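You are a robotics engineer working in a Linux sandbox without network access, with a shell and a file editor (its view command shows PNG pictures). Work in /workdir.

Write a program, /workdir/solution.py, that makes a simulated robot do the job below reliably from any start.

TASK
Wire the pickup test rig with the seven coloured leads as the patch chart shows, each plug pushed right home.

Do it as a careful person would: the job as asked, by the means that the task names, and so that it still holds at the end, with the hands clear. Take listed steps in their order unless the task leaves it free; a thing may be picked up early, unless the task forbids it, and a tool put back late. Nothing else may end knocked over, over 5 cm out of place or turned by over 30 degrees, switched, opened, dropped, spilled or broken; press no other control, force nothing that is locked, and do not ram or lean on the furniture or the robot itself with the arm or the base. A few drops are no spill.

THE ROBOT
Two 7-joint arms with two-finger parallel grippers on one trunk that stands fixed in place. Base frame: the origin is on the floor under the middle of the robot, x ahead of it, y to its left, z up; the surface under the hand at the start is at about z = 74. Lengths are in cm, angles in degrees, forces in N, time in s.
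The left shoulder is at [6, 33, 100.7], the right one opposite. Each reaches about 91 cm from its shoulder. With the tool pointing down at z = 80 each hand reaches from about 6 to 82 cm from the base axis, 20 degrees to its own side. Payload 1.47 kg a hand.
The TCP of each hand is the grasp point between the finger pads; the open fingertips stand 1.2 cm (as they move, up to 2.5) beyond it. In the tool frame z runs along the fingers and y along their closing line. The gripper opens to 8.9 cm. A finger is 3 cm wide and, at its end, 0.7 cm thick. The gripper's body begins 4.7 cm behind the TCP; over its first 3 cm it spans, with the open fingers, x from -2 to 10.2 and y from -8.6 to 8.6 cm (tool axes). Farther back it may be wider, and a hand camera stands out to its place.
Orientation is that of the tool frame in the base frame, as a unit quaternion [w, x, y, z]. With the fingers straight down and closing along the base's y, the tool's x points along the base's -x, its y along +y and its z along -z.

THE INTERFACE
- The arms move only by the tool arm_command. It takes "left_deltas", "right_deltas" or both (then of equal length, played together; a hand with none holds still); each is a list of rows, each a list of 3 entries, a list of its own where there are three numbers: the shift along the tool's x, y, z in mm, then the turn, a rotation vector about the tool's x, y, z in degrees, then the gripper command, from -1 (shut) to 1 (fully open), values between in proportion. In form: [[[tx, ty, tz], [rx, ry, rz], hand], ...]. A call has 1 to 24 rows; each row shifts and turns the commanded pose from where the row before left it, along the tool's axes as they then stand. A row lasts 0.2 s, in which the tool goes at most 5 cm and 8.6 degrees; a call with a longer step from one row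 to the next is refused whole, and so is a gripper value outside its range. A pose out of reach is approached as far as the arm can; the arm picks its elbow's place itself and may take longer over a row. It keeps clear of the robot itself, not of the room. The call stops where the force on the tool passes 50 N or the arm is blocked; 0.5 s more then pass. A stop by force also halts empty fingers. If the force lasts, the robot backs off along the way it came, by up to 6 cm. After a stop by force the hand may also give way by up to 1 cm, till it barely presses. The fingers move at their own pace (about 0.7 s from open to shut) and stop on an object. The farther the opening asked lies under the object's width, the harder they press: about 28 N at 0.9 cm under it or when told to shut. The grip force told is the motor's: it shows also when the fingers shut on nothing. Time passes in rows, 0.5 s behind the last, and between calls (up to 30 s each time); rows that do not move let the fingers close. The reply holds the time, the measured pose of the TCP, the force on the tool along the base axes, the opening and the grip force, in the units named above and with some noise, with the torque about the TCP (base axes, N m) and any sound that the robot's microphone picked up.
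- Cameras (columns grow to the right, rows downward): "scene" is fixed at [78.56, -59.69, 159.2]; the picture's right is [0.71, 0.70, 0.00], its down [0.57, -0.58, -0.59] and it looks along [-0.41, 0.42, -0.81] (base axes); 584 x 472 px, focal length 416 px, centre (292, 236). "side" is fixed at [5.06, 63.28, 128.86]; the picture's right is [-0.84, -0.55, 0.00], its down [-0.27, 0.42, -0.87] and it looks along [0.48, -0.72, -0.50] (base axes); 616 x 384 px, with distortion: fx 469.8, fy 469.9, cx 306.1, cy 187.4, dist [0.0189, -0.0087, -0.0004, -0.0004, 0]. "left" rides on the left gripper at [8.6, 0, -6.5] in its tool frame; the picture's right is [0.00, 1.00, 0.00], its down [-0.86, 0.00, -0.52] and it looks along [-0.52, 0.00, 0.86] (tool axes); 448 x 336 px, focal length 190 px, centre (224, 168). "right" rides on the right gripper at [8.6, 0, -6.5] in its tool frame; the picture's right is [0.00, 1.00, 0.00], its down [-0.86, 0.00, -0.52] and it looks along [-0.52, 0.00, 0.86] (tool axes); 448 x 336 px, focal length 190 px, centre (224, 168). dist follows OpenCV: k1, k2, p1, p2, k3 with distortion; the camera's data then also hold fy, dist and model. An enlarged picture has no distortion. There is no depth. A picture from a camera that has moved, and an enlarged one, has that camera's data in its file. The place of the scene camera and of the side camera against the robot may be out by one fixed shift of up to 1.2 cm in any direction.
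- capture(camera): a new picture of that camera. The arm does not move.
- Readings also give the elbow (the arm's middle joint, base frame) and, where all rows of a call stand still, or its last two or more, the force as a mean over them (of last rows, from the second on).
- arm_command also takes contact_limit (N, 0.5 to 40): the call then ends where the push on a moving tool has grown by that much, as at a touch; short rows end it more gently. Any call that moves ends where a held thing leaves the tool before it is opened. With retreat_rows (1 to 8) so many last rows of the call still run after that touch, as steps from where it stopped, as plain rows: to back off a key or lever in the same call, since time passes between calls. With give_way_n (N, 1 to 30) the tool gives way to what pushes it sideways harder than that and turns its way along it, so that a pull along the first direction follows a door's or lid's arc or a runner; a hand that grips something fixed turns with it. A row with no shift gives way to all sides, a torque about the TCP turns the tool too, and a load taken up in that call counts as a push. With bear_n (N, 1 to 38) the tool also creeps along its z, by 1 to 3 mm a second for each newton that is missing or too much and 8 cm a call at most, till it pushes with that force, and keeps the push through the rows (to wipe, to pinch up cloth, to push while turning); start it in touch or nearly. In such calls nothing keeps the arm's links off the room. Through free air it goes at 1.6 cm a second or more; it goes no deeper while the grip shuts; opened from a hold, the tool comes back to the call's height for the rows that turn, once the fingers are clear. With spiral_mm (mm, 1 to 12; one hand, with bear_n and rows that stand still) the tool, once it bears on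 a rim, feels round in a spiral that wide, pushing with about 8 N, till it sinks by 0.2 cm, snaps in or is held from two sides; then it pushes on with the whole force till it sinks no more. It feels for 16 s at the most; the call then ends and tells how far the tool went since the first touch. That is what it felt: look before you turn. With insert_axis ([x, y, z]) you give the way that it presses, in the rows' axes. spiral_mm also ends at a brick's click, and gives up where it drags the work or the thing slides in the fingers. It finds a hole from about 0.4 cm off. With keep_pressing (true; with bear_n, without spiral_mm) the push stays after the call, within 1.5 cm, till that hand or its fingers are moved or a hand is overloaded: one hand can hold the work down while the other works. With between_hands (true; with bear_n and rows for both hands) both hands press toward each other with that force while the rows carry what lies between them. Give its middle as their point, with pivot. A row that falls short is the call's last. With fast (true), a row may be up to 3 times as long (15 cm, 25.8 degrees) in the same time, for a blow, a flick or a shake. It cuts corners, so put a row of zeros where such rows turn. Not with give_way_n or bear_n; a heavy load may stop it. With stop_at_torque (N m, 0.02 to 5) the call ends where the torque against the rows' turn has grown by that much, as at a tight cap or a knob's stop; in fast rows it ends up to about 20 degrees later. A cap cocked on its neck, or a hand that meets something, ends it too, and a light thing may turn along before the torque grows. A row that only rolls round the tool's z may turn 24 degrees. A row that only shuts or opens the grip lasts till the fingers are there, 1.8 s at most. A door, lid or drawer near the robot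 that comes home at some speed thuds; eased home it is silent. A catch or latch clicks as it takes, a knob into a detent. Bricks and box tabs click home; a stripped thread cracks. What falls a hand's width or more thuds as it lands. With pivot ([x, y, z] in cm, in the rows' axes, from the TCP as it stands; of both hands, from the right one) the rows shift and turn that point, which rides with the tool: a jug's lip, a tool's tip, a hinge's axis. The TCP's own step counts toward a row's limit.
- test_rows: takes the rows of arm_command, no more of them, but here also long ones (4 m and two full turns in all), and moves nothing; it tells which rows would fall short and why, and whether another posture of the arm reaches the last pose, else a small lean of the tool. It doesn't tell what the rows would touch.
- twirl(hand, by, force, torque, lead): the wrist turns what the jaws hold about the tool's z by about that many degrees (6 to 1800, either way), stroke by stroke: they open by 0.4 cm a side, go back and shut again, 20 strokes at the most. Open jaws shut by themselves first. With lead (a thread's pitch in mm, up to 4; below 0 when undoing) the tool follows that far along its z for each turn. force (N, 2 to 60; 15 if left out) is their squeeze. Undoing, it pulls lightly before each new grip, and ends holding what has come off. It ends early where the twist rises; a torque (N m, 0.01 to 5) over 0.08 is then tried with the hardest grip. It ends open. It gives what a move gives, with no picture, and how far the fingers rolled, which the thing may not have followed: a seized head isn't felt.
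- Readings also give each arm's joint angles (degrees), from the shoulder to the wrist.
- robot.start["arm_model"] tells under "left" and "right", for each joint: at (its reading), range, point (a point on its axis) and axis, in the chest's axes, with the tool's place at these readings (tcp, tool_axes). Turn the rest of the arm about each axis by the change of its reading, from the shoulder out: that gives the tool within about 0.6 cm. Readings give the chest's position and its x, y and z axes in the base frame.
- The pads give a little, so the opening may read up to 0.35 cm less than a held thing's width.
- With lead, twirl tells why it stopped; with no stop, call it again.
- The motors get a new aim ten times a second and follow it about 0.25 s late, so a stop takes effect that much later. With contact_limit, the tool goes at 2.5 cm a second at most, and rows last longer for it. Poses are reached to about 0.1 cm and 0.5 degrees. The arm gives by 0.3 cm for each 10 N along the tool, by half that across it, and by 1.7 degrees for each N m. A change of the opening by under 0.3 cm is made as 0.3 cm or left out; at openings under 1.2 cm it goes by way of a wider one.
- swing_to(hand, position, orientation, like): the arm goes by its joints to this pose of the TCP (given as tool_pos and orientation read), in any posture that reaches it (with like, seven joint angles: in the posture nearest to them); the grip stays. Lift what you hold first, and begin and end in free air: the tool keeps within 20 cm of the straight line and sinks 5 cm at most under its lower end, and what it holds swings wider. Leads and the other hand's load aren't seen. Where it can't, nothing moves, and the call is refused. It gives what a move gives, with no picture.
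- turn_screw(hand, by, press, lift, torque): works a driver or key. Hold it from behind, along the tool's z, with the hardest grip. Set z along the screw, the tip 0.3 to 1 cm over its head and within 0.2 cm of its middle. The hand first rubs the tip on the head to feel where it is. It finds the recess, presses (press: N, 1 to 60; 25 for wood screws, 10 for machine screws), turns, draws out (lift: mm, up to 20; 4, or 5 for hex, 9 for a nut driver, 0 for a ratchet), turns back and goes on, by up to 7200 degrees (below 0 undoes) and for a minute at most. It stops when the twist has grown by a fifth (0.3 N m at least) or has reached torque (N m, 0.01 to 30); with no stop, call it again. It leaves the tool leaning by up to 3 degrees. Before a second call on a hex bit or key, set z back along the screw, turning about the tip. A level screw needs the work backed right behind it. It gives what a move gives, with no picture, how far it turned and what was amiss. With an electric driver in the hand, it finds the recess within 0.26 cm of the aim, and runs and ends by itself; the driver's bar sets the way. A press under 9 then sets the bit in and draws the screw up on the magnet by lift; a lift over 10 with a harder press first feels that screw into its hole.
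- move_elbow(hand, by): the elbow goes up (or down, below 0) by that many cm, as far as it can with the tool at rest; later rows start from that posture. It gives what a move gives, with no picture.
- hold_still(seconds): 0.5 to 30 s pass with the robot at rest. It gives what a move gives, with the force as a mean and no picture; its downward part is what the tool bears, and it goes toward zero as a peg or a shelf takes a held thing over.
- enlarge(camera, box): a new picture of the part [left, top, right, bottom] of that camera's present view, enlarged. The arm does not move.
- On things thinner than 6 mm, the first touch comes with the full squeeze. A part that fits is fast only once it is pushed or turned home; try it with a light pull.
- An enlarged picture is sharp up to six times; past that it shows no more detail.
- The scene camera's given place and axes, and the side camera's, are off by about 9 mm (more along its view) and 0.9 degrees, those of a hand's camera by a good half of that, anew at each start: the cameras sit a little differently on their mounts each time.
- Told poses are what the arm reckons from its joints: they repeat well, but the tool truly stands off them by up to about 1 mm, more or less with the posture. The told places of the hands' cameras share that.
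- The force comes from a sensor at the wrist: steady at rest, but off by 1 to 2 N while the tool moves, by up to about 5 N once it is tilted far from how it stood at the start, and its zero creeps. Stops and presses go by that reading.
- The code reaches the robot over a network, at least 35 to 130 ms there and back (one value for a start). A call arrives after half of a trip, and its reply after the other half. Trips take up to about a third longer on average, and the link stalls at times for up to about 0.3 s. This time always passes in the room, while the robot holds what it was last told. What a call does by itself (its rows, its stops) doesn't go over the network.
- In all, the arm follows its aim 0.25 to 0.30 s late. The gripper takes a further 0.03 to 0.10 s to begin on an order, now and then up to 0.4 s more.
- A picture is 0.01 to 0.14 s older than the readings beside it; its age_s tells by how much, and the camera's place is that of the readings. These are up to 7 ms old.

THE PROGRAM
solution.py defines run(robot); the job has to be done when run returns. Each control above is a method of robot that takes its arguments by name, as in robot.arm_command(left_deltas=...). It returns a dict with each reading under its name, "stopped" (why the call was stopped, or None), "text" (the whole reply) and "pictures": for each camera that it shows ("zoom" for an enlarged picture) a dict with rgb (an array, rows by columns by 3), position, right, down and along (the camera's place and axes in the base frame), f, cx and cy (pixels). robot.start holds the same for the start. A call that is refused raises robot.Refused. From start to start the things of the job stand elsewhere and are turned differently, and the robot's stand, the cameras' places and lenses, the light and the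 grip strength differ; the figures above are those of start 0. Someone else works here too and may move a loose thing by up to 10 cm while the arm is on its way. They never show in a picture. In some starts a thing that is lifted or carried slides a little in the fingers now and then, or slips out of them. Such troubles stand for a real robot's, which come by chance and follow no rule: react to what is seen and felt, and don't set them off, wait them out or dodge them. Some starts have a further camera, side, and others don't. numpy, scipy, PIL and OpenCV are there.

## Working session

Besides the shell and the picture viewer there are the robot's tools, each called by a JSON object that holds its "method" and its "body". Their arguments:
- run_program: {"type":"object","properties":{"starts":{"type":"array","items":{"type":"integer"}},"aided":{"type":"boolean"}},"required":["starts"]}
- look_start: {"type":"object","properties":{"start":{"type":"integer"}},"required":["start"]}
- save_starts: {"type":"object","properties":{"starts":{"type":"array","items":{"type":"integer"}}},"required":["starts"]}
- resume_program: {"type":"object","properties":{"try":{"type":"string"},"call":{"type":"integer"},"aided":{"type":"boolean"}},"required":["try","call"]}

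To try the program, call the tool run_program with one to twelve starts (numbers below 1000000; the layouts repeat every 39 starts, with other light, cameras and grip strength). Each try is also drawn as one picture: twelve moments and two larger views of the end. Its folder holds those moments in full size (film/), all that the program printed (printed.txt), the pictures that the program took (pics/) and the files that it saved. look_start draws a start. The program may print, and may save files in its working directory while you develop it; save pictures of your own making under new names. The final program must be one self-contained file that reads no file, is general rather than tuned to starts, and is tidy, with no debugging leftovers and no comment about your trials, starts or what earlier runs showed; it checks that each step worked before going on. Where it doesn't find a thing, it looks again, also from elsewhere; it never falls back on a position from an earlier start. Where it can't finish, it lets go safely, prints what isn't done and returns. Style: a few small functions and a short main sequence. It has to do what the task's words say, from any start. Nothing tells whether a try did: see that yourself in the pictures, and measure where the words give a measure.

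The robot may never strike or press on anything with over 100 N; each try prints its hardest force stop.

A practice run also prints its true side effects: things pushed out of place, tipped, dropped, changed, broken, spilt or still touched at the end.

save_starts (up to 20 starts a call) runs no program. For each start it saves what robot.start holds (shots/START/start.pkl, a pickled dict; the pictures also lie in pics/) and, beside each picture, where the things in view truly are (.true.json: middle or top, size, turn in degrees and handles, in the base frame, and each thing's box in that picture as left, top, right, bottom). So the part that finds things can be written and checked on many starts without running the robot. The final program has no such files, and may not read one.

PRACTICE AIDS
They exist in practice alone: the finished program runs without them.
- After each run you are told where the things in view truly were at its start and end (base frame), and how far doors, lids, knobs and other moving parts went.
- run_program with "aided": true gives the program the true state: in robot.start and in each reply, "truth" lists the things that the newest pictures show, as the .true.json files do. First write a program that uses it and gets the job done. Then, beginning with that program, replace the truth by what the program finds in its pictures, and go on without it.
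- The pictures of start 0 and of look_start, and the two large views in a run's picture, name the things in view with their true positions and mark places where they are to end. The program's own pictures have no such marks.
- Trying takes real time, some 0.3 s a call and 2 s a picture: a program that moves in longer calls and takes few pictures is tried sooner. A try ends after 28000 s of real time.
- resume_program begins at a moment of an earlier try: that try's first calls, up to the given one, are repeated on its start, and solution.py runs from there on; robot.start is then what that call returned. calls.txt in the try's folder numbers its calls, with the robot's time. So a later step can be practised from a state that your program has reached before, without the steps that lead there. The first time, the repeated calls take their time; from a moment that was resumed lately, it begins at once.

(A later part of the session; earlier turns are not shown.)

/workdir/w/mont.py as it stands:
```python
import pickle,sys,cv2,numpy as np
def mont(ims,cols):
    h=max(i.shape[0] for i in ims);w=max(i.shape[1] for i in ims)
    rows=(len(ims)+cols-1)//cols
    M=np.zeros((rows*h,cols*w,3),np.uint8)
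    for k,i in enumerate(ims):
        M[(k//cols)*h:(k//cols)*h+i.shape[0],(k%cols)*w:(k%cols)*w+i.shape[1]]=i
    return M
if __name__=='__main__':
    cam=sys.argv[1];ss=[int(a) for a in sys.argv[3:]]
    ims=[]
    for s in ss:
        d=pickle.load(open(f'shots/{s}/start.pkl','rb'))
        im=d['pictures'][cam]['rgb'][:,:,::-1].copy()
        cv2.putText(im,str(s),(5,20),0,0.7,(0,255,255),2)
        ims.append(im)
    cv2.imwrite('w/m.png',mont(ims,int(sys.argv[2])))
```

```bash
cd /workdir && cat src/b_rig.py src/c_plugs.py
```

```text
# ---------------------------------------------------------------- the rig

# Sockets in the rig's frame: the selector's row, then the pickups' row and the meter.
PITCH, ROW_GAP, RIG_HEIGHT = 5.0, 6.2, 3.83
SOCKETS = {name: (0.0, -PITCH * i, 0.0) for i, name in enumerate(["1", "2", "3", "4", "5", "6", "OUT"])}
SOCKETS.update({name: (ROW_GAP, -PITCH * i, 0.0) for i, name in enumerate("ABCDEF")})
SOCKETS["IN"] = (ROW_GAP, -34.7, 0.0)
SOCKET_PLAN = np.array(list(SOCKETS.values()))
# Its parts as (near, far, right, left, top): selector, board, pickups, meter.
BLOCKS = [(-3.6, 1.7, -32.4, 2.3, 0), (2.9, 16.7, -28.4, 3.3, 0), (9.7, 16.7, -28.4, 3.6, 1.8),
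          (2.2, 12.4, -38.0, -31.2, 0)]


class Rig:
    def __init__(self, x, y, z, yaw):
        self.origin, self.yaw, self.axes = np.array([x, y, z]), yaw, turn(UP, yaw)
        self.table = z - RIG_HEIGHT
        self.seated = {}                            # socket: colour of the plug in it

    def at(self, local):
        return self.origin + np.asarray(local, float) @ self.axes.T

    def local(self, points):
        return (points - self.origin) @ self.axes

    def socket(self, name):
        return self.at(SOCKETS[name])

    def clearance(self, points):
        """How far each point is from the rig and the plugs in it."""
        plugs = [(x - 0.6, x + 0.6, y - 0.6, y + 0.6, 3.6) for x, y, _ in map(SOCKETS.get, self.seated)]
        x, y, z = np.moveaxis(self.local(points), -1, 0)
        return np.min([np.max([near - x, x - far, right - y, y - left, z - top], 0)
                       for near, far, right, left, top in BLOCKS + plugs], 0)


def ring_scores(view, points, cell):
    """How much darker each point is than a socket's ring about it: all round, and on average."""
    image = view.sample(view.rgb[..., 2].astype(np.float32), points)
    n = int(0.7 / cell)
    dx, dy = np.mgrid[-n:n + 1, -n:n + 1] * cell
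    radius, angle = np.hypot(dx, dy), np.arctan2(dy, dx)
    ring = (radius > 0.42) & (radius < 0.62)
    masks = [radius < 0.22] + [ring & (np.cos(angle - k * np.pi / 4) > 0.9) for k in range(8)]
    hole, *sectors = [cv2.filter2D(image, -1, (m / m.sum()).astype(np.float32)) for m in masks]
    mean = np.mean(sectors, 0)
    return (np.min(sectors, 0) - hole) / (mean + 10), mean - hole


def spot_rig(view, top):
    """The rig whose sockets best match the rings in a wide view, or None."""
    cell = 0.1
    points = grid(np.r_[view.position[:2] + [8, 0], top], (30, 45), cell)
    score = ndimage.maximum_filter(np.clip(ring_scores(view, points, cell)[0], 0, 0.3), 7)[::2, ::2]
    points, best = points[::2, ::2], (0, None)
    for yaw in np.arange(-15, 15.1, 1):
        offsets = np.round((SOCKET_PLAN @ turn(UP, yaw).T)[:, :2] / (2 * cell)).astype(int)
        total = cv2.blur(sum(np.roll(score, -o, (0, 1)) for o in offsets) / len(offsets), (3, 3))
        at = np.unravel_index(total.argmax(), total.shape)
        if total[at] > best[0]:
            best = (total[at], Rig(*points[at], yaw))
    return best[1] if best[0] > 0.12 else None


def find_ring(view, expected, reach):
    """The middle of the socket that shows within reach of where it is expected, or None."""
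    cell = 0.04
    points = grid(expected, reach + 0.8, cell)
    pixels = view.project(points[[0, 0, -1, -1], [0, -1, 0, -1]])
    score, contrast = (s[20:-20, 20:-20] for s in ring_scores(view, points, cell))
    a, b = np.unravel_index(score.argmax(), score.shape)
    if score[a, b] < 0.2 or pixels.min() < 0 or np.any(pixels > view.rgb.shape[1::-1]):
        return None
    near = np.hypot(*(np.indices(score.shape) - np.reshape([a, b], (2, 1, 1)))) * cell < 0.25
    weight = np.maximum(contrast - 0.7 * contrast[a, b], 0) * near
    return np.tensordot(weight, points[20:-20, 20:-20], 2) / weight.sum()


def socket_pixels(view, rig, reach):
    """(index, pixel) of each socket that shows."""
    rings = [find_ring(view, expected, reach) for expected in rig.at(SOCKET_PLAN)]
    return [(i, view.project(ring)) for i, ring in enumerate(rings) if ring is not None]


def fit_mount(views, rig):
    """The camera's mounting error and the rig's pose that explain several views of the sockets."""
    x = np.r_[np.zeros(6), rig.origin, rig.yaw]
    for reach in (1.6, 0.4):
        seen = [(v.picture, socket_pixels(View(v.picture, x[:6]), Rig(*x[6:]), reach)) for v in views]
        seen = [(picture, *map(np.array, zip(*found))) for picture, found in seen if len(found) >= 6]
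        if len(seen) < 4:
            raise Setback("too few views of the sockets")

        def misfit(x):
            places = Rig(*x[6:]).at(SOCKET_PLAN)
            errors = [View(picture, x[:6]).project(places[index]) - pixels for picture, index, pixels in seen]
            own = [(e - 0.88 * e.mean(0)).ravel() for e in errors]      # the arm's own error shifts a whole view
            return 4 * np.concatenate(own + [0.7 * x[:6], [4 * (x[8] - WORK_HEIGHT - RIG_HEIGHT)]])

        x = least_squares(misfit, x, loss="soft_l1").x
    if np.median(np.abs(misfit(x))) > 3:
        raise Setback("the views of the sockets disagree")
    return x[:6], Rig(*x[6:])


# ---------------------------------------------------------------- finding plugs

# A plug along its axis, from the middle of its barrel.
BARREL, RADIUS, TIP, RELIEF = 1.3, 0.69, 4.3, -2.3
# Each lead's colour over the bench's: logarithms of the ratios in red, green and blue.
SHADES = {"red": (-0.01, -0.65, -0.49), "blue": (-0.85, -0.41, 0.26), "yellow": (0.15, 0.15, -0.8),
          "green": (-0.77, -0.05, -0.23), "white": (0.16, 0.29, 0.51), "orange": (0.17, -0.16, -0.5),
          "purple": (-0.33, -0.59, 0.24)}
Plug = namedtuple("Plug", "centre axis")


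def ramp(x, low, high):
    return np.clip((x - low) / (high - low), 0, 1)


def split_light(logs):
    light = np.mean(logs, -1, keepdims=True)
    return logs - light, light


def log_image(rgb):
    return np.log(cv2.GaussianBlur(rgb.astype(np.float32), (0, 0), 0.7) + 8)


def over_bench(rgb, tint):
    """A picture's hue and lightness against the bench's, whose hue is about tint."""
    hue, light = split_light(log_image(rgb))
    for _ in range(2):
        bench = np.linalg.norm(hue - tint, axis=2) < 0.08
        if bench.mean() > 0.03:
            tint = np.median(hue[bench], 0)
    light = light[..., 0]
    usual = np.percentile(light[bench] if bench.mean() > 0.03 else light, 60)
    weight = (bench & (np.abs(light - usual) < 0.35)).astype(np.float32)
    level = ((cv2.blur(light * weight, (61, 61)) + 0.05 * usual) / (cv2.blur(weight, (61, 61)) + 0.05))
    return hue - tint, light - level


def likeness(hue, light, colour):
    """From 0 to 1, how much each pixel has this colour; only white is told by its lightness too."""
    wanted, lightness = split_light(np.array(SHADES[colour]))
    if colour == "white":
        hue, wanted = hue + 0.4 * light[..., None], wanted + 0.4 * lightness
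    along = hue @ wanted / (wanted @ wanted)
    across = np.linalg.norm(hue - along[..., None] * wanted, axis=2) / np.linalg.norm(wanted)
    grey = max(split_light(np.array(SHADES["white"]))[0] @ wanted / (wanted @ wanted), 0) * (colour != "white")
    return (ramp(along, 0.2 + 0.8 * grey, 0.7 + 0.3 * grey) * ramp(across / np.maximum(along, 0.6), 0.5, 0.27)
            * ramp(light, -2.2, -1.7))


def plug_maps(view, colour):
    """Per pixel: is it the barrel's colour, is it black, is it anything but bench."""
    hue, light = over_bench(view.rgb, view.tint)
    barrel = likeness(hue, light, colour)
    black = ramp(light, -0.3, -0.8) * (1 - barrel)
    thing = ramp(np.linalg.norm(hue, axis=2) + 0.3 * np.abs(light), 0.08, 0.2)
    return np.dstack([barrel, black, thing]).astype(np.float32)


ALONG, ACROSS = np.mgrid[-3.1:5:0.14, -1.12:1.13:0.14]


def plug_misfit(view, maps, plug):
    """What a view shows about a plug less what it should: barrel, cord, strain relief and pin."""
    ray = unit(plug.centre - view.position)
    side = np.cross(plug.axis, ray)
    sine = max(np.linalg.norm(side), 0.2)
    seen = view.sample(maps, plug.centre + ALONG[..., None] * plug.axis + ACROSS[..., None] * side / sine)
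    cap = np.sqrt(np.maximum(RADIUS ** 2 - ACROSS ** 2, 0)) * (plug.axis @ ray) / sine
    ends = np.where(ALONG * cap < 0, np.where(np.abs(ACROSS) > 0.35, np.abs(cap), 0), np.abs(cap))

    def inside(distance):
        return ramp(distance, -0.15, 0.15)

    barrel = inside(RADIUS - np.abs(ACROSS)) * inside(BARREL + ends - np.abs(ALONG))
    relief = inside(0.3 - np.abs(ACROSS)) * inside(-BARREL - ends - 0.1 - ALONG) * inside(ALONG - RELIEF - 0.1)
    pin = inside(0.32 - np.abs(ACROSS)) * inside(TIP - ALONG)
    near_pin = (ALONG > BARREL + ends + 0.2) & (np.abs(ACROSS) < 0.7)
    cord = (ALONG < RELIEF - 0.3) & (np.abs(ACROSS) < 0.2)
    telling = (np.abs(ALONG) < 2.3) + 0.7 * (cord | (ALONG >= 2.3) & (np.abs(ACROSS) < 0.5))
    return ((seen[..., 0] - barrel - cord) * telling, (seen[..., 1] - 1) * relief * 1.4,
            (seen[..., 2] - pin) * near_pin * 0.5)


def plug_cost(sights, plug):
    return np.mean([sum(np.sum(m ** 2) for m in plug_misfit(*sight, plug)) for sight in sights]) / 183


def fit_plug(sights, guess, slides, swings):
    """The pose that best explains the views, shifted from guess along slides and with its axis bent along swings."""
    def posed(x):
        bend = x[len(slides):] @ swings / 3
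        return Plug(guess.centre + x[:len(slides)] @ slides + bend * BARREL / 2, unit(guess.axis + bend))

    def misfit(x):
        return np.concatenate([m.ravel() for sight in sights for m in plug_misfit(*sight, posed(x))] + [x])

    x = np.zeros(len(slides) + len(swings))
    for _ in range(12):
        jac = np.stack([(misfit(x + d) - misfit(x - d)) / 0.1 for d in 0.05 * np.eye(len(x))], 1)
        change = np.linalg.lstsq(jac, -misfit(x), rcond=None)[0]
        x += min((change * k for k in (0.5, 1, 2, 4)), key=lambda c: np.sum(misfit(x + c) ** 2))
        if np.abs(change).max() < 0.005:
            break
    return posed(x)


def find_plugs(views, colour, centre, half, heights):
    """The plugs of a colour that the views agree on, the best match first."""
    sights = [(view, plug_maps(view, colour)) for view in views]
    layers, scores = np.stack([grid(np.r_[centre[:2], z], half, 0.25) for z in heights]), []
    for view, maps in sights:
        size = 0.35 * view.f / np.linalg.norm(view.position - centre)
        blob = cv2.GaussianBlur(maps[..., 0], (0, 0), size) - cv2.GaussianBlur(maps[..., 0], (0, 0), 4 * size)
        scores.append([view.sample(blob, layer) for layer in layers])
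    axes = [unit(heading(a) + UP * rise) for rise in (0, -0.6, -1.7) for a in range(0, 360, 20)] + [-UP]
    found = []
    for at in peaks(np.mean(scores, 0), 9, 0.28)[:8]:
        guess = min((Plug(layers[at], axis) for axis in axes), key=lambda p: plug_cost(sights, p))
        if plug_cost(sights, guess) < 0.8:
            swings = frame(guess.axis, np.array([0.1, 0.2, 1]))[:, :2].T
            plug = fit_plug(sights, guess, np.eye(3), swings)
            reverse = fit_plug(sights, Plug(plug.centre, -plug.axis), np.eye(3), swings)
            found += [(plug_cost(sights, p), p) for p in (plug, reverse)]
    plugs = []
    for cost, plug in sorted(found, key=lambda f: f[0]):
        if cost < 0.4 and all(np.linalg.norm(plug.centre - other.centre) > 1.2 for other in plugs):
            plugs.append(plug)
            LOG('   found', colour, round(cost, 2), round(plug_cost(sights, Plug(plug.centre, -plug.axis)), 2), plug.centre, plug.axis)
    return plugs
```

```bash
cd /workdir && cat src/d_hold.py src/e_work.py
```

```text
# ---------------------------------------------------------------- holds

GAP, SKIN = 2.7, 0.4                                # the opening before a grasp; the fingertips' rounding
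SLANT = 35                                          # between the fingers and a plug that they push home
LANE = -9.5                                         # the free strip before the selector, in the rig's frame
Grasp = namedtuple("Grasp", "cost plug held pose")


def gripper_outline():
    """Points SKIN inside the gripper and its camera, in the tool frame."""
    zs, thick, wide = np.array([(-22, 4.2, 4.6), (-14, 4, 4.8), (-9, 3.2, 5), (-4.7, 2.3, 6.1), (-2, 0, GAP / 2 + 1.7),
                                (1.2, 0, GAP / 2 + 1.1), (2.1, 0, GAP / 2 + 0.3)]).T
    points = [(x, y, z) for x, z in [(8, -6.4), (10, -7.5), (11.6, -9.5), (9, -12), (-6.6, -9.4), (-6.6, -14)]
              for y in (-1.6, 0, 1.6)]
    for z, i, j in product(np.r_[-22:-8:2, -7.7:1.5:1, 2.1], (-1, 0, 1), (-1, 1)):
        points.append((i * 1.15, j * np.interp(z, zs, wide), z))
        if z < -4:
            points.append((i * np.interp(z, zs, thick), j * 3, z))
    return np.array(points)


OUTLINE = gripper_outline()


def hold(angle, depth, flipped=False):
    """Where a plug lies in the tool frame when the fingers meet its barrel at this angle and depth."""
    sine, cosine = np.sin(np.radians(angle)) * (-1 if flipped else 1), np.cos(np.radians(angle))
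    axis = np.array([sine, 0, cosine])
    return Plug(2.1 * UP + 0.15 * axis - (1.15 * abs(cosine) - depth) * frame(axis, -UP)[:, 0], axis)


def holding(held, plug, back):
    """The tool pose that puts the held plug at this place, with the gripper on the side back."""
    axes = frame(plug.axis, back) @ frame(held.axis, -UP).T
    return plug.centre - axes @ held.centre, axes


def room(rig, pose):
    """How far the gripper at a pose stays off the table and off the rig."""
    points = pose[0] + OUTLINE @ pose[1].T
    return points[:, 2].min() - rig.table - SKIN, rig.clearance(points).min() - SKIN


class Clutter:
    """What else stands or lies on the table about a place."""
    CELL, HALF = 0.25, 24

    def __init__(self, rig, views, centre):
        self.centre = np.r_[centre[:2], rig.table + 0.4]
        points = grid(self.centre, self.HALF, self.CELL)
        bench = np.max([view.sample(1 - plug_maps(view, "red")[..., 2], points) for view in views], 0)
        seen = np.sum([view.sample(np.ones(view.rgb.shape[:2], np.float32), points) for view in views], 0) > 1.5
        self.covered = (1 - bench) * seen
        bulky = (self.covered > 0.5) & (rig.clearance(points) > 3) & (rig.local(points)[..., 0] > LANE - 5)
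        bulky = ndimage.binary_opening(bulky, cv2.getStructuringElement(cv2.MORPH_ELLIPSE, (9, 9)))
        bulky[0, 0] = True
        self.distance = (ndimage.distance_transform_edt(~bulky) - ndimage.distance_transform_edt(bulky)) * self.CELL

    def value(self, plan, points):
        cells = ((points - self.centre)[:, :2] + self.HALF) / self.CELL
        return ndimage.map_coordinates(plan, cells.T, order=1, mode="nearest")

    def cost(self, pose):
        """Grows as the gripper nears bulky things or its fingertips come down on something."""
        points = pose[0] + OUTLINE @ pose[1].T
        height = points[:, 2] - self.centre[2]
        nearest = np.min(self.value(self.distance, points) + 0.4 * np.maximum(height - 13, 0))
        low = height < 1
        return 2 * max(2.5 - nearest, 0) + (3 * self.value(self.covered, points[low]).mean() if low.any() else 0)


def grasps(rig, clutter, plugs, angles, flips):
    """The clear ways to take one of the plugs, the best first."""
    found = []
    for plug, angle, flipped, roll in product(plugs, angles, flips, range(-180, 180, 20)):
        back = turn(plug.axis, roll) @ frame(plug.axis, UP + [1e-3, 0, 0])[:, 0]
        for depth in (0.8, 0.5, 0.2):
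            held = hold(angle, depth, flipped)
            pose = holding(held, plug, back)
            table, boxes = np.minimum(room(rig, pose), room(rig, shifted(pose, -3 * pose[1][:, 2])))
            if table > 0 and boxes > 0.2:
                cost = (clutter.cost(pose) + (abs(roll) / 60) ** 2 * (1.2 + plug.axis[2]) + 2 * (1 + pose[1][2, 2])
                        + max(1 - boxes, 0) - depth)
                found.append(Grasp(cost, plug, held, pose))
                break
    return sorted(found, key=lambda grasp: grasp.cost)


def upright(rig, socket, height):
    """A plug standing over a socket, its tip so high above the rim."""
    return Plug(rig.socket(socket) + UP * (height + TIP), -UP)


def leans(rig, socket, held):
    """The sides to which the gripper can lean over a socket, the best first."""
    wanted = (150, 165, 135, 180, 120, -165) if SOCKETS[socket][0] == 0 else (-90, -75, -105, -60, -120)
    home = upright(rig, socket, BARREL - TIP)
    sides = [rig.axes @ heading(angle) for angle in wanted]
    return [side for side in sides if room(rig, holding(held, home, side))[1] > -0.1]


# ---------------------------------------------------------------- the bench

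HANG = 27                                           # a plug lifted so high has the other clear of the table
LOOKOUTS = [(-5, 14), (12, 16), (-5, -42), (10, -48), (-9, -5), (-9, -25), (8, -5), (8, -25), (3, 30), (3, -62)]


class Bench:
    """The two hands, the rig, and where each lead was last seen."""

    def __init__(self, robot):
        self.left, self.right = Hand(robot, "left"), Hand(robot, "right")
        self.rig, self.busy, self.places = None, None, {}
        self.left.park()
        self.right.park()

    def use(self, hand):
        """Give the bench to this hand, or to none; the hand that had it is parked."""
        if self.busy not in (hand, None):
            self.busy.park()
        self.busy = hand
        return hand

    def hands_for(self, place):
        return (self.left, self.right) if self.rig.local(place)[1] > 3 else (self.right, self.left)


def find_rig(bench):
    hand = bench.use(bench.right)
    for x, y, distance in [(47, -5, 46), (45, -18, 40), (45, 10, 40), (55, -5, 40), (35, -5, 40)]:
        view = hand.look_from(np.array([x, y, WORK_HEIGHT + RIG_HEIGHT]), distance, (0.1, 0), 1.3)
        rig = view and spot_rig(view, WORK_HEIGHT + RIG_HEIGHT)
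        if rig:
            return rig
    raise Setback("the rig is not in sight")


def calibrate(bench, hand, rig):
    """Learn from the sockets how the hand's camera sits and tints; return the rig as this hand sees it."""
    side, middle = bench.use(hand).side, rig.at([3, -17, 0])
    stations = [(32, 0, (0.15, 0)), (28, -50, (0, -0.15)), (36, 0, (0.4, 0)), (28, 35, (0.1, -0.3)), (30, -25, (0.05, -0.5))]
    views = [hand.look_from(middle, distance, (x, y * side), 1.6, (azimuth * side, 0))
             for distance, azimuth, (x, y) in stations]
    views = [view for view in views if view]
    hand.mount, rig = fit_mount(views, rig)
    strip = grid(rig.at([LANE, -15, -RIG_HEIGHT]), (3, 12), 0.5)
    colours = np.vstack([View(view.picture, hand.mount).sample(view.rgb, strip).reshape(-1, 3) for view in views])
    hand.tint = np.median(split_light(np.log(colours[colours.min(1) > 30] + 8.0))[0], 0)
    return rig


def settled(rig, plug):
    """The plug, laid flat on the table if it nearly is."""
    if plug.centre[2] < rig.table + RADIUS + 0.35 and abs(plug.axis[2]) < 0.22:
        return Plug(np.r_[plug.centre[:2], rig.table + RADIUS], unit(plug.axis * [1, 1, 0]))
    return plug


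def views_of(bench, place, distance, zoom):
    """Views of a place from three sides, none from behind the rig."""
    ahead = max(0.1, (bench.rig.local(place)[0] - 12) / distance)
    slants = [(ahead, -0.45), (ahead, 0.45), (ahead + 0.4, 0), (3 * ahead - 0.6, 0)]
    for hand in bench.hands_for(place):
        bench.use(hand)
        views = list(islice(filter(None, (hand.look_from(place, distance, slant, zoom) for slant in slants)), 3))
        if len(views) >= 2:
            return views
    return []


def loose_plugs(bench, views, colour, place, half):
    rig = bench.rig
    plugs = find_plugs(views, colour, place, half, rig.table + np.arange(RADIUS, 10, 0.5)) if views else []
    return [settled(rig, plug) for plug in plugs if -17 < rig.local(plug.centre)[0] < 32 and not any(
        np.linalg.norm(plug.centre - upright(rig, socket, BARREL - TIP).centre) < 1.5 for socket in rig.seated)][:2]


def locate(bench, colour):
    """The loose plugs of a lead and the clutter about them: where it was last seen, or else anywhere."""
    rig = bench.rig
    lookouts = [rig.at([x, y, -RIG_HEIGHT]) for x, y in LOOKOUTS]
    while True:
        if colour in bench.places:
            place = bench.places.pop(colour)
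            views = views_of(bench, place, 33, 2.0)
            plugs = loose_plugs(bench, views, colour, place, 13)
            if plugs:
                bench.places[colour] = np.mean([plug.centre for plug in plugs], 0)
                return plugs, Clutter(rig, views, bench.places[colour])
        if not lookouts:
            raise Setback(f"the {colour} lead is not in sight")
        place = lookouts.pop(0)
        views = views_of(bench, place, 38, 1.7)
        for other in [colour] + [c for c in SHADES if c not in bench.places and c not in rig.seated.values() and c != colour]:
            plugs = loose_plugs(bench, views, other, place, 16)
            if plugs:
                bench.places[other] = np.mean([plug.centre for plug in plugs], 0)


# ---------------------------------------------------------------- taking and laying

def refit(hand, colour, plug, zoom, slides, swings):
    """The plug as a close look shows it, or None if it isn't there."""
    view = hand.look(plug.centre + plug.axis, zoom)
    sights = [(view, plug_maps(view, colour))]
    found = fit_plug(sights, plug, np.array(slides), np.reshape(swings, (-1, 3)))
    LOG('   refit', round(plug_cost(sights, found), 2), (found.centre - plug.centre) @ frame(plug.axis, hand.pose[1][:, 0]), (found.axis - plug.axis) @ frame(plug.axis, hand.pose[1][:, 0]))
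    return found if plug_cost(sights, found) < 0.5 else None


def holds_plug(hand):
    return hand.command == -1 and abs(hand.read("finger_gap") - 2 * RADIUS) < 0.25


def check_grip(hand, colour):
    if not holds_plug(hand):
        raise Setback(f"the {colour} plug is not in the fingers")


def in_hand(hand, colour, held):
    """Where the camera sees the plug in the tool frame, after any slide between the pads."""
    check_grip(hand, colour)
    position, axes = hand.pose
    axis = axes @ held.axis
    plug = refit(hand, colour, Plug(position + axes @ held.centre, axis), 2.4, [axis, axes[:, 1]], [])
    if not plug:
        raise Setback(f"the {colour} plug sits badly in the fingers")
    return Plug((plug.centre - position) @ axes, held.axis)


def standoff(pose, distance):
    return shifted(pose, -distance * pose[1][:, 2])


def take(hand, colour, grasp, route):
    """Look at the plug once more from close by, grasp it and lift it a little."""
    hand.open_to(GAP + 1)
    hand.follow(*route)
    axis, sight = grasp.plug.axis, unit(grasp.plug.centre - hand.pose[0] - hand.pose[1] @ LENS)
    plane = frame(UP if axis[2] == 0 else sight, axis)[:, :2].T
    plug = refit(hand, colour, grasp.plug, 3, plane, plane[1:])
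    if not plug:
        raise Setback(f"the {colour} plug has moved")
    hand.open_to(GAP)
    pose = holding(grasp.held, plug, -grasp.pose[1][:, 2])
    hand.follow([standoff(pose, 1.5)], step=1.5)
    if hand.feel(pose, 4):
        LOG('   touched', (hand.pose[0] - pose[0]))
        hand.follow([shifted(hand.pose, 0.12 * UP)])
    hand.open_to(0)
    hand.follow([shifted(hand.pose, 2 * UP)], step=1)
    check_grip(hand, colour)


def let_go(hand):
    hand.open_to(GAP)
    hand.follow([standoff(hand.pose, 5)], step=1)


def back_out(hand):
    """After a setback: take a held plug back the way it came, and let go."""
    if holds_plug(hand) and hand.trail:
        first, *way = hand.trail
        hand.play(hand.rows(way[::-1] + [shifted(first, 3 * UP)], step=2))
        hand.feel(first, 3)
    hand.open_to(GAP)
    hand.play(hand.rows([standoff(hand.pose, 5)], step=1))


def partner_side(plug, plugs):
    """1 if the lead's other plug lies beside this one on its left, -1 on its right, else 0."""
    beside = [np.cross(plug.axis, other.centre - plug.centre)[2] for other in plugs if other.axis @ plug.axis > 0.5]
    return np.sign(sum(beside))


def lay_poses(rig, hand, grasp, y, inner, hanging):
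    """From the grasp to just over the strip before the selector, the tip to the left; a loose lead is laid in a U."""
    def over(x, y, height):
        return hand.hovering(rig.at([x, y, height - RIG_HEIGHT]), facing(last[1]))

    x = LANE - 1.5 + 2 * inner
    last = holding(grasp.held, Plug(rig.at([x, y, RADIUS + 1 - RIG_HEIGHT]), rig.axes @ heading(80)), UP)
    if not hanging:
        return [shifted(grasp.pose, 7 * UP), over(x - 1, y - 2, 12), last]
    start = rig.local(grasp.plug.centre)[1]
    corner = max(start, 12) if start > 3 else min(start, -45) if start < -37 else start
    return [shifted(grasp.pose, HANG * UP), over(LANE, corner, HANG + 2), over(x, y + 8, HANG + 2), over(x - 1, y - 6, 13), last]


def relay(bench, colour, plugs, clutter, near):
    """Lay one of the plugs before the selector, left of the socket near, where the right hand can take it aslant."""
    rig, hanging = bench.rig, colour not in bench.rig.seated.values()
    options = grasps(rig, clutter, plugs, (90, 70, 110, 50), (False, True))[:8]
    bench.use(None)
    for short, grasp, hand in product((0, 6, 12, 20), options, bench.hands_for(plugs[0].centre)):
        way = lay_poses(rig, hand, grasp, SOCKETS[near][1] + 8 - short, partner_side(grasp.plug, plugs), hanging)
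        route = hand.route(standoff(grasp.pose, 6), [grasp.pose] + way)
        if route:
            LOG(' relay', hand.name, short, round(grasp.cost, 1), rig.local(grasp.plug.centre), grasp.plug.axis, grasp.held.axis, grasp.pose[1][:, 2])
            take(bench.use(hand), colour, grasp, route)
            bench.places[colour] = way[-1][0]
            hand.follow(way, step=2.5)
            hand.feel(shifted(hand.pose, -1.2 * UP), 3)
            let_go(hand)
            SNAP(bench)
            return
    raise Setback(f"no hand can take the {colour} lead")
```

```bash
cd /workdir && cat src/f_plug.py src/y_debug.py src/z_main.py; cat w/build.sh w/test.sh w/ms.py w/mi.py w/off.py
```

```text
# ---------------------------------------------------------------- plugging

# Where to feel for a socket, toward the camera and across; the camera judges the first less well.
PROBES = sorted(((0.2 * (i + j / 2) - 0.12, 0.17 * j) for i in range(-6, 7) for j in range(-2, 3)),
                key=lambda at: np.hypot(at[0] + 0.13, 2 * at[1]))[:30]


def first_poses(rig, hand, grasp, socket, side):
    """The way of a lead's first plug toward its socket, so low that the other stays on the table."""
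    return [shifted(grasp.pose, 5 * UP), hand.hovering(rig.at([-8, SOCKETS[socket][1], 11.5]), bearing(side))]


def second_poses(rig, hand, grasp, socket, side, anchor):
    """The way of a second plug: over the cords and round the first, turning so as not to twist the lead."""
    chord, span = grasp.plug.centre - 2 * grasp.plug.axis - rig.socket(anchor), rig.socket(socket) - rig.socket(anchor)
    sweep, start = wrapped(bearing(span) - bearing(chord)), facing(grasp.pose[1])
    yaw = 2 * sweep + wrapped(bearing(side) - start - 2 * sweep)
    poses = [shifted(grasp.pose, 5 * UP)]
    for part, height in ((0.05, 13), (0.3, 17), (0.55, 18), (0.8, 18), (1, 16)):
        radius = np.interp(part, (0, 0.5, 1), (np.linalg.norm(chord[:2]), 7, np.linalg.norm(span)))
        place = rig.socket(anchor) + radius * heading(bearing(chord) + part * sweep) + height * UP
        poses.append(hand.hovering(place, start + part * yaw))
    return poses


def push(hand, mouth, unloaded, force):
    """Push a plug down its socket, rocking it and yielding sideways so that it does not bind."""
    position, axes = hand.pose
    yielding = 0.02 * (hand.read("force") - unloaded) * [1, 1, 0]
    spins = [turn(heading(angle), 2) for angle in range(0, 360, 45)] + [np.eye(3)]
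    rows = hand.rows([(mouth + yielding + spin @ (position - mouth), spin @ axes) for spin in spins])
    hand.play(rows + hand.rest(3), bear_n=force, insert_axis=(-UP @ axes).tolist())
    LOG('   push', force, hand.pose[0] - position, hand.read('force') - unloaded, hand.read('finger_gap'), hand.sounds)
    return "snap" in hand.sounds


def feel_for_socket(rig, hand, colour, socket, held, side):
    """From over the socket, find it by eye and touch and set the plug's tip into it."""
    ring = find_ring(hand.look(rig.socket(socket), 3), rig.socket(socket), 0.6)
    LOG('   ring', ring if ring is None else (ring - rig.socket(socket)) @ frame(UP, side), hand.read('joint angles').round())
    rim, depths = rig.socket(socket) if ring is None else ring, []
    for probe in PROBES:
        check_grip(hand, colour)
        touching = holding(held, Plug(rim + frame(UP, side)[:, :2] @ probe + TIP * UP, -UP), side)
        hand.follow([shifted(hand.pose, UP * max(0, touching[0][2] + 0.5 - hand.pose[0][2])), shifted(touching, 0.7 * UP)], step=1)
        hand.feel(shifted(touching, -1.6 * UP), 4)
        depths.append(touching[0][2] - hand.pose[0][2])
        if depths[-1] > 0.7:
            LOG('   probes', np.array(probe), np.array(depths))
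            return rim
    LOG('   probes', np.array(depths))
    raise Setback(f"the {colour} plug does not find socket {socket}")


def press_shoulder(hand, mouth, top):
    """Pinch a plug that stands in its socket by the strain relief, and push it till it snaps home."""
    axes = hand.pose[1]
    for lift in (0.7, 1.2, 1.7):
        hand.open_to(GAP - 0.5)
        pinch = (top + lift * UP - axes @ [1.0, 0, 2.1], axes)
        hand.follow([shifted(hand.pose, UP * (pinch[0] - hand.pose[0])[2]), pinch], step=1)
        unloaded = hand.read("force")
        hand.open_to(0)
        if hand.read("finger_gap") < 1.0:
            return any(push(hand, mouth, unloaded, force) for force in (14, 20, 22, 25, 28, 30))
    return False


def seat(rig, hand, colour, socket, held, side):
    """From over the socket, put the held plug in and push it home; return whether it snapped."""
    unloaded, hand.sounds = hand.read("force"), ""
    mouth = feel_for_socket(rig, hand, colour, socket, held, side)
    rig.seated[socket] = colour
    if any(push(hand, mouth, unloaded, force) for force in (15, 18, 19)):
        return True
    top = hand.pose[0] + hand.pose[1] @ held.centre + BARREL * UP
    return press_shoulder(hand, mouth, np.r_[top[:2], max(top[2], mouth[2] + 2 * BARREL + 0.6)])


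def plugging_options(rig, clutter, plugs, socket, partner):
    """The slanted grasps that serve; a loose lead has to lie before its socket."""
    if partner in rig.seated:
        return [grasp for grasp in grasps(rig, clutter, plugs, (SLANT,), (False,)) if grasp.cost < 6][:5]
    x, y, _ = (rig.local(np.array([plug.centre for plug in plugs])) - [0, SOCKETS[socket][1], 0]).T
    if x.max() > -4 or np.abs(y).max() > 16:
        return []
    bend = 1 if SOCKETS[partner][1] > SOCKETS[socket][1] else -1      # the lead's U should open toward the partner
    options = [grasp for grasp in grasps(rig, clutter, plugs, (SLANT,), (False,)) if grasp.cost < 6]
    return sorted(options, key=lambda grasp: grasp.cost + bend * partner_side(grasp.plug, plugs))[:5]


def plug_in(bench, colour, socket, partner):
    """Put a loose plug of this lead into the socket, or lay it where that can be done next."""
    rig, hand, second = bench.rig, bench.right, partner in bench.rig.seated
    plugs, clutter = locate(bench, colour)
    bench.use(None)
    options = plugging_options(rig, clutter, plugs, socket, partner)
    LOG('  plugs', [(rig.local(p.centre).round(1).tolist(), p.axis.round(2).tolist()) for p in plugs], 'costs', [round(g.cost, 1) for g in options])
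    for grasp in options:
        for side in leans(rig, socket, grasp.held)[:3]:
            way = (second_poses(rig, hand, grasp, socket, side, partner) if second
                   else first_poses(rig, hand, grasp, socket, side))
            end = [holding(grasp.held, upright(rig, socket, height), side) for height in (4, -3)]
            route = hand.route(standoff(grasp.pose, 6), [grasp.pose, *way, *end])
            if not route: WHY(hand, [grasp.pose, *way, *end])
            if route:
                LOG(' take', round(grasp.cost, 1), rig.local(grasp.plug.centre), grasp.pose[1][:, 2], grasp.held.centre, round(bearing(side)), route[1], [round(facing(w[1])) for w in way])
                take(bench.use(hand), colour, grasp, route)
                hand.follow(way[:2], step=2)
                held = in_hand(hand, colour, grasp.held)
                hand.follow(way[2:] + [holding(held, upright(rig, socket, 4), side)], step=2)
                if not seat(rig, hand, colour, socket, held, side):
                    LOG('NO SNAP')
                let_go(hand)
                bench.places[colour] = rig.at([LANE, SOCKETS[socket][1] + 4, 1 - RIG_HEIGHT])
                return
    relay(bench, colour, plugs, clutter, partner if second else socket)

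np.set_printoptions(precision=2, suppress=True, linewidth=200)
import os
LOGF = []
def LOG(*a):
    with open('log.txt', 'a') as f:
        print(*a, file=f)
def TRUTH(hand, near):
    t = hand.robot.capture(camera=hand.name).get('truth')
    if t:
        t = t if isinstance(t, list) else t['things']
        LOG('   truth', [(x['name'][:3], (np.array(x['centre']) - near).round(2).tolist(), x['tilt']) for x in t if 'plug' in x['name'] and np.linalg.norm(np.array(x['centre']) - near) < 3])
def SNAP(bench, cam='scene', w=105):
    robot = bench.right.robot
    c = robot.start['pictures'][cam]
    d = bench.rig.at([-3, -15, 5]) - c['position']
    u = np.array([c['cx'] + c['f'] * (d @ c['right']) / (d @ c['along']), c['cy'] + c['f'] * (d @ c['down']) / (d @ c['along'])])
    H, W = c['rgb'].shape[:2]; h = w * H / W
    u = np.clip(u, [w, h], [W - w, H - h])
    robot.enlarge(camera=cam, box=[u[0] - w, u[1] - h, u[0] + w, u[1] + h])
def WHY(hand, poses):
    goal = standoff(poses[0], 6)
    poses = [shifted(pose, UP * max(0, CRUISE - pose[0][2])) for pose in (hand.pose, goal)] + [goal] + poses
    out = []
    for roll in (0, 360, -360):
        lo, hi = 1, len(poses)
        while hi - lo > 1:
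            mid = (lo + hi) // 2
            lo, hi = (mid, hi) if hand.reaches(poses[:mid], roll) else (lo, mid)
        out.append(hi - 4)
    LOG('   why', out, 'of', len(poses) - 4, [round(facing(w[1])) for w in poses[3:]])

def run(robot):
    bench = Bench(robot)
    rig = find_rig(bench)
    calibrate(bench, bench.left, rig)
    bench.rig = calibrate(bench, bench.right, rig)
    LOG(bench.rig.origin, bench.right.tint, bench.left.tint)
    for colour, ends in [("red", "3A"), ("blue", "1B"), ("yellow", "5C"), ("green", "2D"), ("white", "6E"), ("orange", "4F"), ("purple", ["OUT", "IN"])]:
        for socket, partner in (ends, ends[::-1]):
            LOG(colour, socket, bench.right.reading['t'])
            for attempt in range(4):
                try:
                    plug_in(bench, colour, socket, partner)
                except Setback as e:
                    LOG('SETBACK', e, bench.busy and bench.busy.read('joint angles'))
                    SNAP(bench)
                    if bench.busy:
                        back_out(bench.busy)
                if socket in bench.rig.seated:
                    bench.use(None)
                    SNAP(bench)
                    break
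            else:
                bench.use(None)
                return
cd /workdir; cat src/a_core.py src/b_rig.py src/c_plugs.py src/d_hold.py src/e_work.py src/f_plug.py src/y_debug.py src/z_main.py > solution.py; python3 -c "import ast;ast.parse(open('solution.py').read())"
cd /workdir; cat src/a_core.py src/b_rig.py src/c_plugs.py src/d_hold.py src/e_work.py src/f_plug.py src/y_debug.py src/$1 > solution.py; python3 -c "import ast;ast.parse(open('solution.py').read())"
# montage of scene-camera snaps (and optionally others) of a run: ms.py RUN cols width slice [all]
import sys,glob,os,json
sys.path.insert(0,'/workdir/w')
from mont import *
d=sorted(glob.glob('/workdir/runs/*'))[-1] if sys.argv[1]=='-' else sorted(glob.glob(f'/workdir/runs/{sys.argv[1]}*'))[0]
cols=int(sys.argv[2]);W=int(sys.argv[3])
sc=np.array(json.load(open(d+'/pics/000_scene.json'))['position'])
fs=sorted([f for f in glob.glob(d+'/pics/*.png') if '/000_' not in f],key=lambda f:int(os.path.basename(f).split('_')[0]))
if len(sys.argv)<6:fs=[f for f in fs if np.linalg.norm(np.array(json.load(open(f[:-3]+'json')).get('position',sc))-sc)<1] 
n=len(fs);fs=eval('fs['+sys.argv[4]+']');ims=[]
for f in fs:
    im=cv2.imread(f);im=cv2.resize(im,(W,int(im.shape[0]*W/im.shape[1])),interpolation=cv2.INTER_AREA)
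    cv2.putText(im,os.path.basename(f)[:-4],(3,14),0,0.5,(0,255,255),1);ims.append(im)
cv2.imwrite('/workdir/w/m.png',mont(ims,cols));print(d,n)
# montage of given picture numbers: mi.py RUN cols width a-b,c,...
import sys,glob,os
sys.path.insert(0,'/workdir/w')
from mont import *
d=sorted(glob.glob('/workdir/runs/*'))[-1] if sys.argv[1]=='-' else sorted(glob.glob(f'/workdir/runs/{sys.argv[1]}*'))[0]
cols=int(sys.argv[2]);W=int(sys.argv[3]);ims=[]
fs=sorted(glob.glob(d+'/pics/*.png'),key=lambda f:int(os.path.basename(f).split('_')[0]))
for r in sys.argv[4].split(','):
    a,b=(r.split('-')*2)[:2]
    for f in fs:
        if int(a)<=int(os.path.basename(f).split('_')[0])<=int(b):
            im=cv2.imread(f);im=cv2.resize(im,(W,int(im.shape[0]*W/im.shape[1])),interpolation=cv2.INTER_AREA)
            cv2.putText(im,os.path.basename(f)[:-4],(3,14),0,0.5,(0,255,255),1);ims.append(im)
cv2.imwrite('/workdir/w/m.png',mont(ims,cols));print(d,len(ims))
# offline access to a run's pictures
import sys,glob,json,os
import numpy as np
for f in 'a_core b_rig c_plugs d_hold e_work f_plug'.split(): exec(open(f'/workdir/src/{f}.py').read())
np.set_printoptions(precision=2,suppress=True,linewidth=200)
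LOG=print
class Run:
    def __init__(s,name):
        s.d=sorted(glob.glob('/workdir/runs/*'))[-1] if name=='-' else sorted(glob.glob(f'/workdir/runs/{name}*'))[0]
        s.files={int(os.path.basename(f).split('_')[0]):f for f in glob.glob(s.d+'/pics/*.png') if '/000_' not in f}
        s.ids=sorted(s.files)
        v=[View(s.pic(i),np.zeros(6)) for i in s.ids[:11]]
        rig=spot_rig(v[0],77.8);s.mount={};s.tint={}
        for h,vs in(('left',v[1:6]),('right',v[6:11])):
            s.mount[h],s.rig=fit_mount(vs,rig)
            strip = grid(s.rig.at([LANE, -15, -RIG_HEIGHT]), (3, 12), 0.5)
            colours = np.vstack([View(view.picture, s.mount[h]).sample(view.rgb, strip).reshape(-1, 3) for view in vs])
            s.tint[h] = np.median(split_light(np.log(colours[colours.min(1) > 30] + 8.0))[0], 0)
    def pic(s,i):
        j=json.load(open(s.files[i][:-3]+'json'));j={k:np.array(v) if isinstance(v,list) else v for k,v in j.items()}
        j['rgb']=cv2.imread(s.files[i])[...,::-1].copy();return j
    def view(s,i,h='right'): return View(s.pic(i),s.mount[h],s.tint[h])
```

```bash
cd /workdir; ls runs w
```

```text
runs:
003_start0
004_start0
005_start0
006_start0
007_start0
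008_start0
008_start24
009_start1
009_start10
009_start11
009_start12
009_start14
009_start26
009_start27
009_start3
009_start4
009_start5
010_start0
011_start0
012_start0
013_start0
014_start0
015_start0
016_start0
017_start0
018_start0
019_start0
020_start0
021_start0
022_start0
023_start0
024_start0
024_start21

w:
base.py
build.sh
cal0.py
cal1.py
col.py
col2.py
geo.py
kin.py
m.png
m1.png
m2.png
mi.py
mont.py
mr.py
ms.py
off.py
rigs.pkl
rigs.py
rng.py
t2.py
t3.py
t4.py
t5.py
t6.py
t_find.py
test.sh
```

View /workdir/start0/pics/000_scene.png

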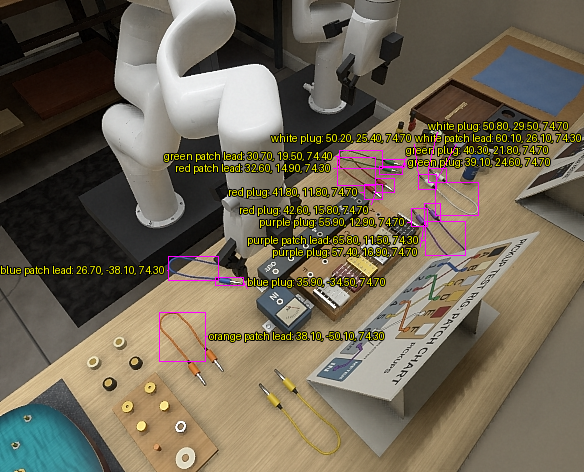

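```bash
cd /workdir && grep -v -e found -e refit runs/024_start21/log.txt | cut -c1-220; echo; grep -v -e found -e refit runs/024_start0/log.txt | cut -c1-220; python3 w/ms.py 024_start21 3 520 0:9
```

```text
[53.04 18.69 77.9 ] [ 0.22  0.05 -0.27] [ 0.2   0.05 -0.25]
red 3 61.2
  plugs [([-8.0, 8.2, -3.1], [1.0, -0.07, -0.0]), ([-7.7, 12.3, -3.1], [1.0, -0.06, -0.0])] costs []
 relay left 0 -0.2 [-7.66 12.34 -3.11] [ 1.   -0.06 -0.  ] [1. 0. 0.] [-0. -0. -1.]
  plugs [([-12.9, -2.3, -3.1], [0.18, 0.98, 0.0]), ([-10.0, -3.4, -3.1], [0.04, 1.0, -0.0])] costs [np.float64(0.9), np.float64(1.4)]
 take 0.9 [-12.95  -2.28  -3.11] [ 0.14  0.81 -0.57] [-0.52  0.    2.65] 150 0 [80, 150]
   ring [ 0.   -0.08  0.  ] [ 64.  33. -12.  94. -35.  55. -76.]
   probes [0.08 0.  ] [0.13 0.08 1.2 ]
   push 15 [-0.02  0.15 -0.91] [-5.8 -5.5 14.1] 1.4 
   push 18 [ 0.   -0.06 -0.81] [-4.8 -4.8 15.5] 1.4 
   push 19 [-0.03  0.03 -0.06] [-3.  -3.  18.7] 1.4 
   push 14 [-0.01  0.04 -0.04] [-6.9 -7.1 14.3] 0.56 
   push 20 [-0.02  0.02 -0.09] [-6.1 -6.9 20.2] 0.59 
   push 22 [-0.02 -0.02 -0.09] [-4.4 -4.5 21.8] 0.59 
   push 25 [-0.04  0.02 -0.11] [-4.  -5.2 24.5] 0.59 
   push 28 [ 0.   -0.01 -0.12] [-3.9 -4.3 27.9] 0.63 
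   push 30 [-0.03 -0.01 -0.22] [-3.7 -4.  30.3] 0.66 
NO SNAP
   off [-0.33 -0.46 -2.34] 1.4 None [ 61.9  33.3  -8.   96.2 -39.5  54.4 -69.6]
SETBACK the right hand did not get there: out of reach [ 61.9  33.3  -8.   96.2 -39.5  54.4 -69.6]
red A 232.4
  plugs [([-6.9, -6.9, -1.6], [-0.78, 0.36, -0.51])] costs [np.float64(-0.2), np.float64(0.4), np.float64(1.0)]
 take -0.2 [-6.95 -6.93 -1.59] [-0.31  0.36 -0.88] [-0.03  0.    2.3 ] -90 0 [169, 156, 91, 27, -38, -90]
   ring [-0.02  0.02 -0.  ] [42. 45. -8. 75. 46. 47. 99.]
   probes [-0.22 -0.17] [ 0.07  0.16 -0.02  0.17  0.99]
   push 15 [ 0.08 -0.06 -0.96] [-6.5 -7.4 14.6] 1.4 
   push 18 [-0.05 -0.02 -1.12] [-3.4 -3.8 15. ] 1.4 snap
   off [-0.25 -0.01 -1.35] 0.9 None [38.9 44.  -3.9 83.  49.2 41.5 91.8]
blue 1 321.3
  plugs [([-9.9, -34.8, -3.1], [0.85, 0.52, -0.0]), ([-7.7, -38.4, -3.1], [0.86, 0.52, -0.0])] costs []
 relay right 0 -0.2 [ -7.7  -38.37  -3.11] [ 0.86  0.52 -0.  ] [1. 0. 0.] [-0.  0. -1.]
  plugs [([-9.2, 7.7, -3.1], [0.71, 0.7, -0.0])] costs [np.float64(0.7)]
 take 0.7 [-9.19  7.66 -3.11] [ 0.58  0.57 -0.57] [-0.52  0.    2.65] 150 0 [45, 150]
   ring [ 0.02 -0.05 -0.  ] [-99. -57. 140.  63.  -2.  65. -92.]
   probes [0.08 0.  ] [0.09 0.06 1.18]
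   push 15 [ 0.02  0.14 -0.93] [-5.1 -3.2 15.4] 1.4 
   push 18 [-0.03 -0.05 -1.05] [-3.2 -3.5 18.1] 1.36 snap
blue B 487.5
SETBACK the blue lead is not in sight [-18.4 -49.5   5.5 172.7  94.6  14.9 -99.1]
SETBACK the blue lead is not in sight [-18.5 -49.8   6.  172.8  94.7  14.8 -98.7]
SETBACK the blue lead is not in sight [-14.  -49.3   1.6 172.6  92.1  11.8 -98. ]
SETBACK the blue lead is not in sight [-13.2 -49.3   1.6 172.6  92.6  11.  -98.2]

[43.09  3.61 78.18] [ 0.18  0.03 -0.21] [ 0.16  0.04 -0.21]
red 3 59.3
  plugs [([-2.4, 8.1, -3.1], [0.99, -0.11, -0.0]), ([-1.6, 12.1, -3.1], [1.0, -0.05, -0.0])] costs []
 relay left 0 -0.2 [-1.61 12.11 -3.11] [ 1.   -0.05 -0.  ] [1. 0. 0.] [-0. -0. -1.]
  plugs [([-13.0, -2.2, -3.1], [0.19, 0.98, -0.0]), ([-9.9, -3.6, -3.1], [0.09, 1.0, -0.0])] costs [np.float64(0.7), np.float64(1.3)]
 take 0.7 [-12.97  -2.23  -3.11] [ 0.16  0.8  -0.57] [-0.52  0.    2.65] 149 0 [79, 149]
   ring [ 0.61  0.1  -0.  ] [ 12.   2.  40. 134. -50.  51. -63.]
   probes [0.08 0.  ] [0.31 0.26 1.24]
   push 15 [ 0.03  0.05 -1.  ] [-5.4 -4.9 17.4] 1.39 
   push 18 [-0.03 -0.01 -0.3 ] [-3.2 -4.7 18.5] 1.39 
   push 19 [-0.04 -0.02 -1.09] [-1.4 -2.8 19.5] 1.36 snap
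red A 203.2
  plugs [([-6.9, -3.6, -3.0], [-0.41, 0.88, -0.23])] costs []
 relay right 0 0.7 [-6.86 -3.6  -2.97] [-0.41  0.88 -0.23] [ 0.94  0.   -0.34] [ 0.23 -0.5  -0.83]
  plugs [([-10.7, -2.1, -3.1], [-0.5, 0.86, 0.0])] costs []
 relay right 0 -0.2 [-10.72  -2.12  -3.11] [-0.5   0.86  0.  ] [1. 0. 0.] [-0. -0. -1.]
  plugs [([-10.8, -2.2, -3.1], [-0.5, 0.87, 0.0])] costs []
 relay right 0 -0.2 [-10.84  -2.21  -3.11] [-0.5   0.87  0.  ] [1. 0. 0.] [-0. -0. -1.]
  plugs [([-10.8, -2.3, -3.1], [-0.47, 0.88, 0.0])] costs []
 relay right 0 -0.2 [-10.78  -2.3   -3.11] [-0.47  0.88  0.  ] [1. 0. 0.] [-0. -0. -1.]
/workdir/runs/024_start21 10
```

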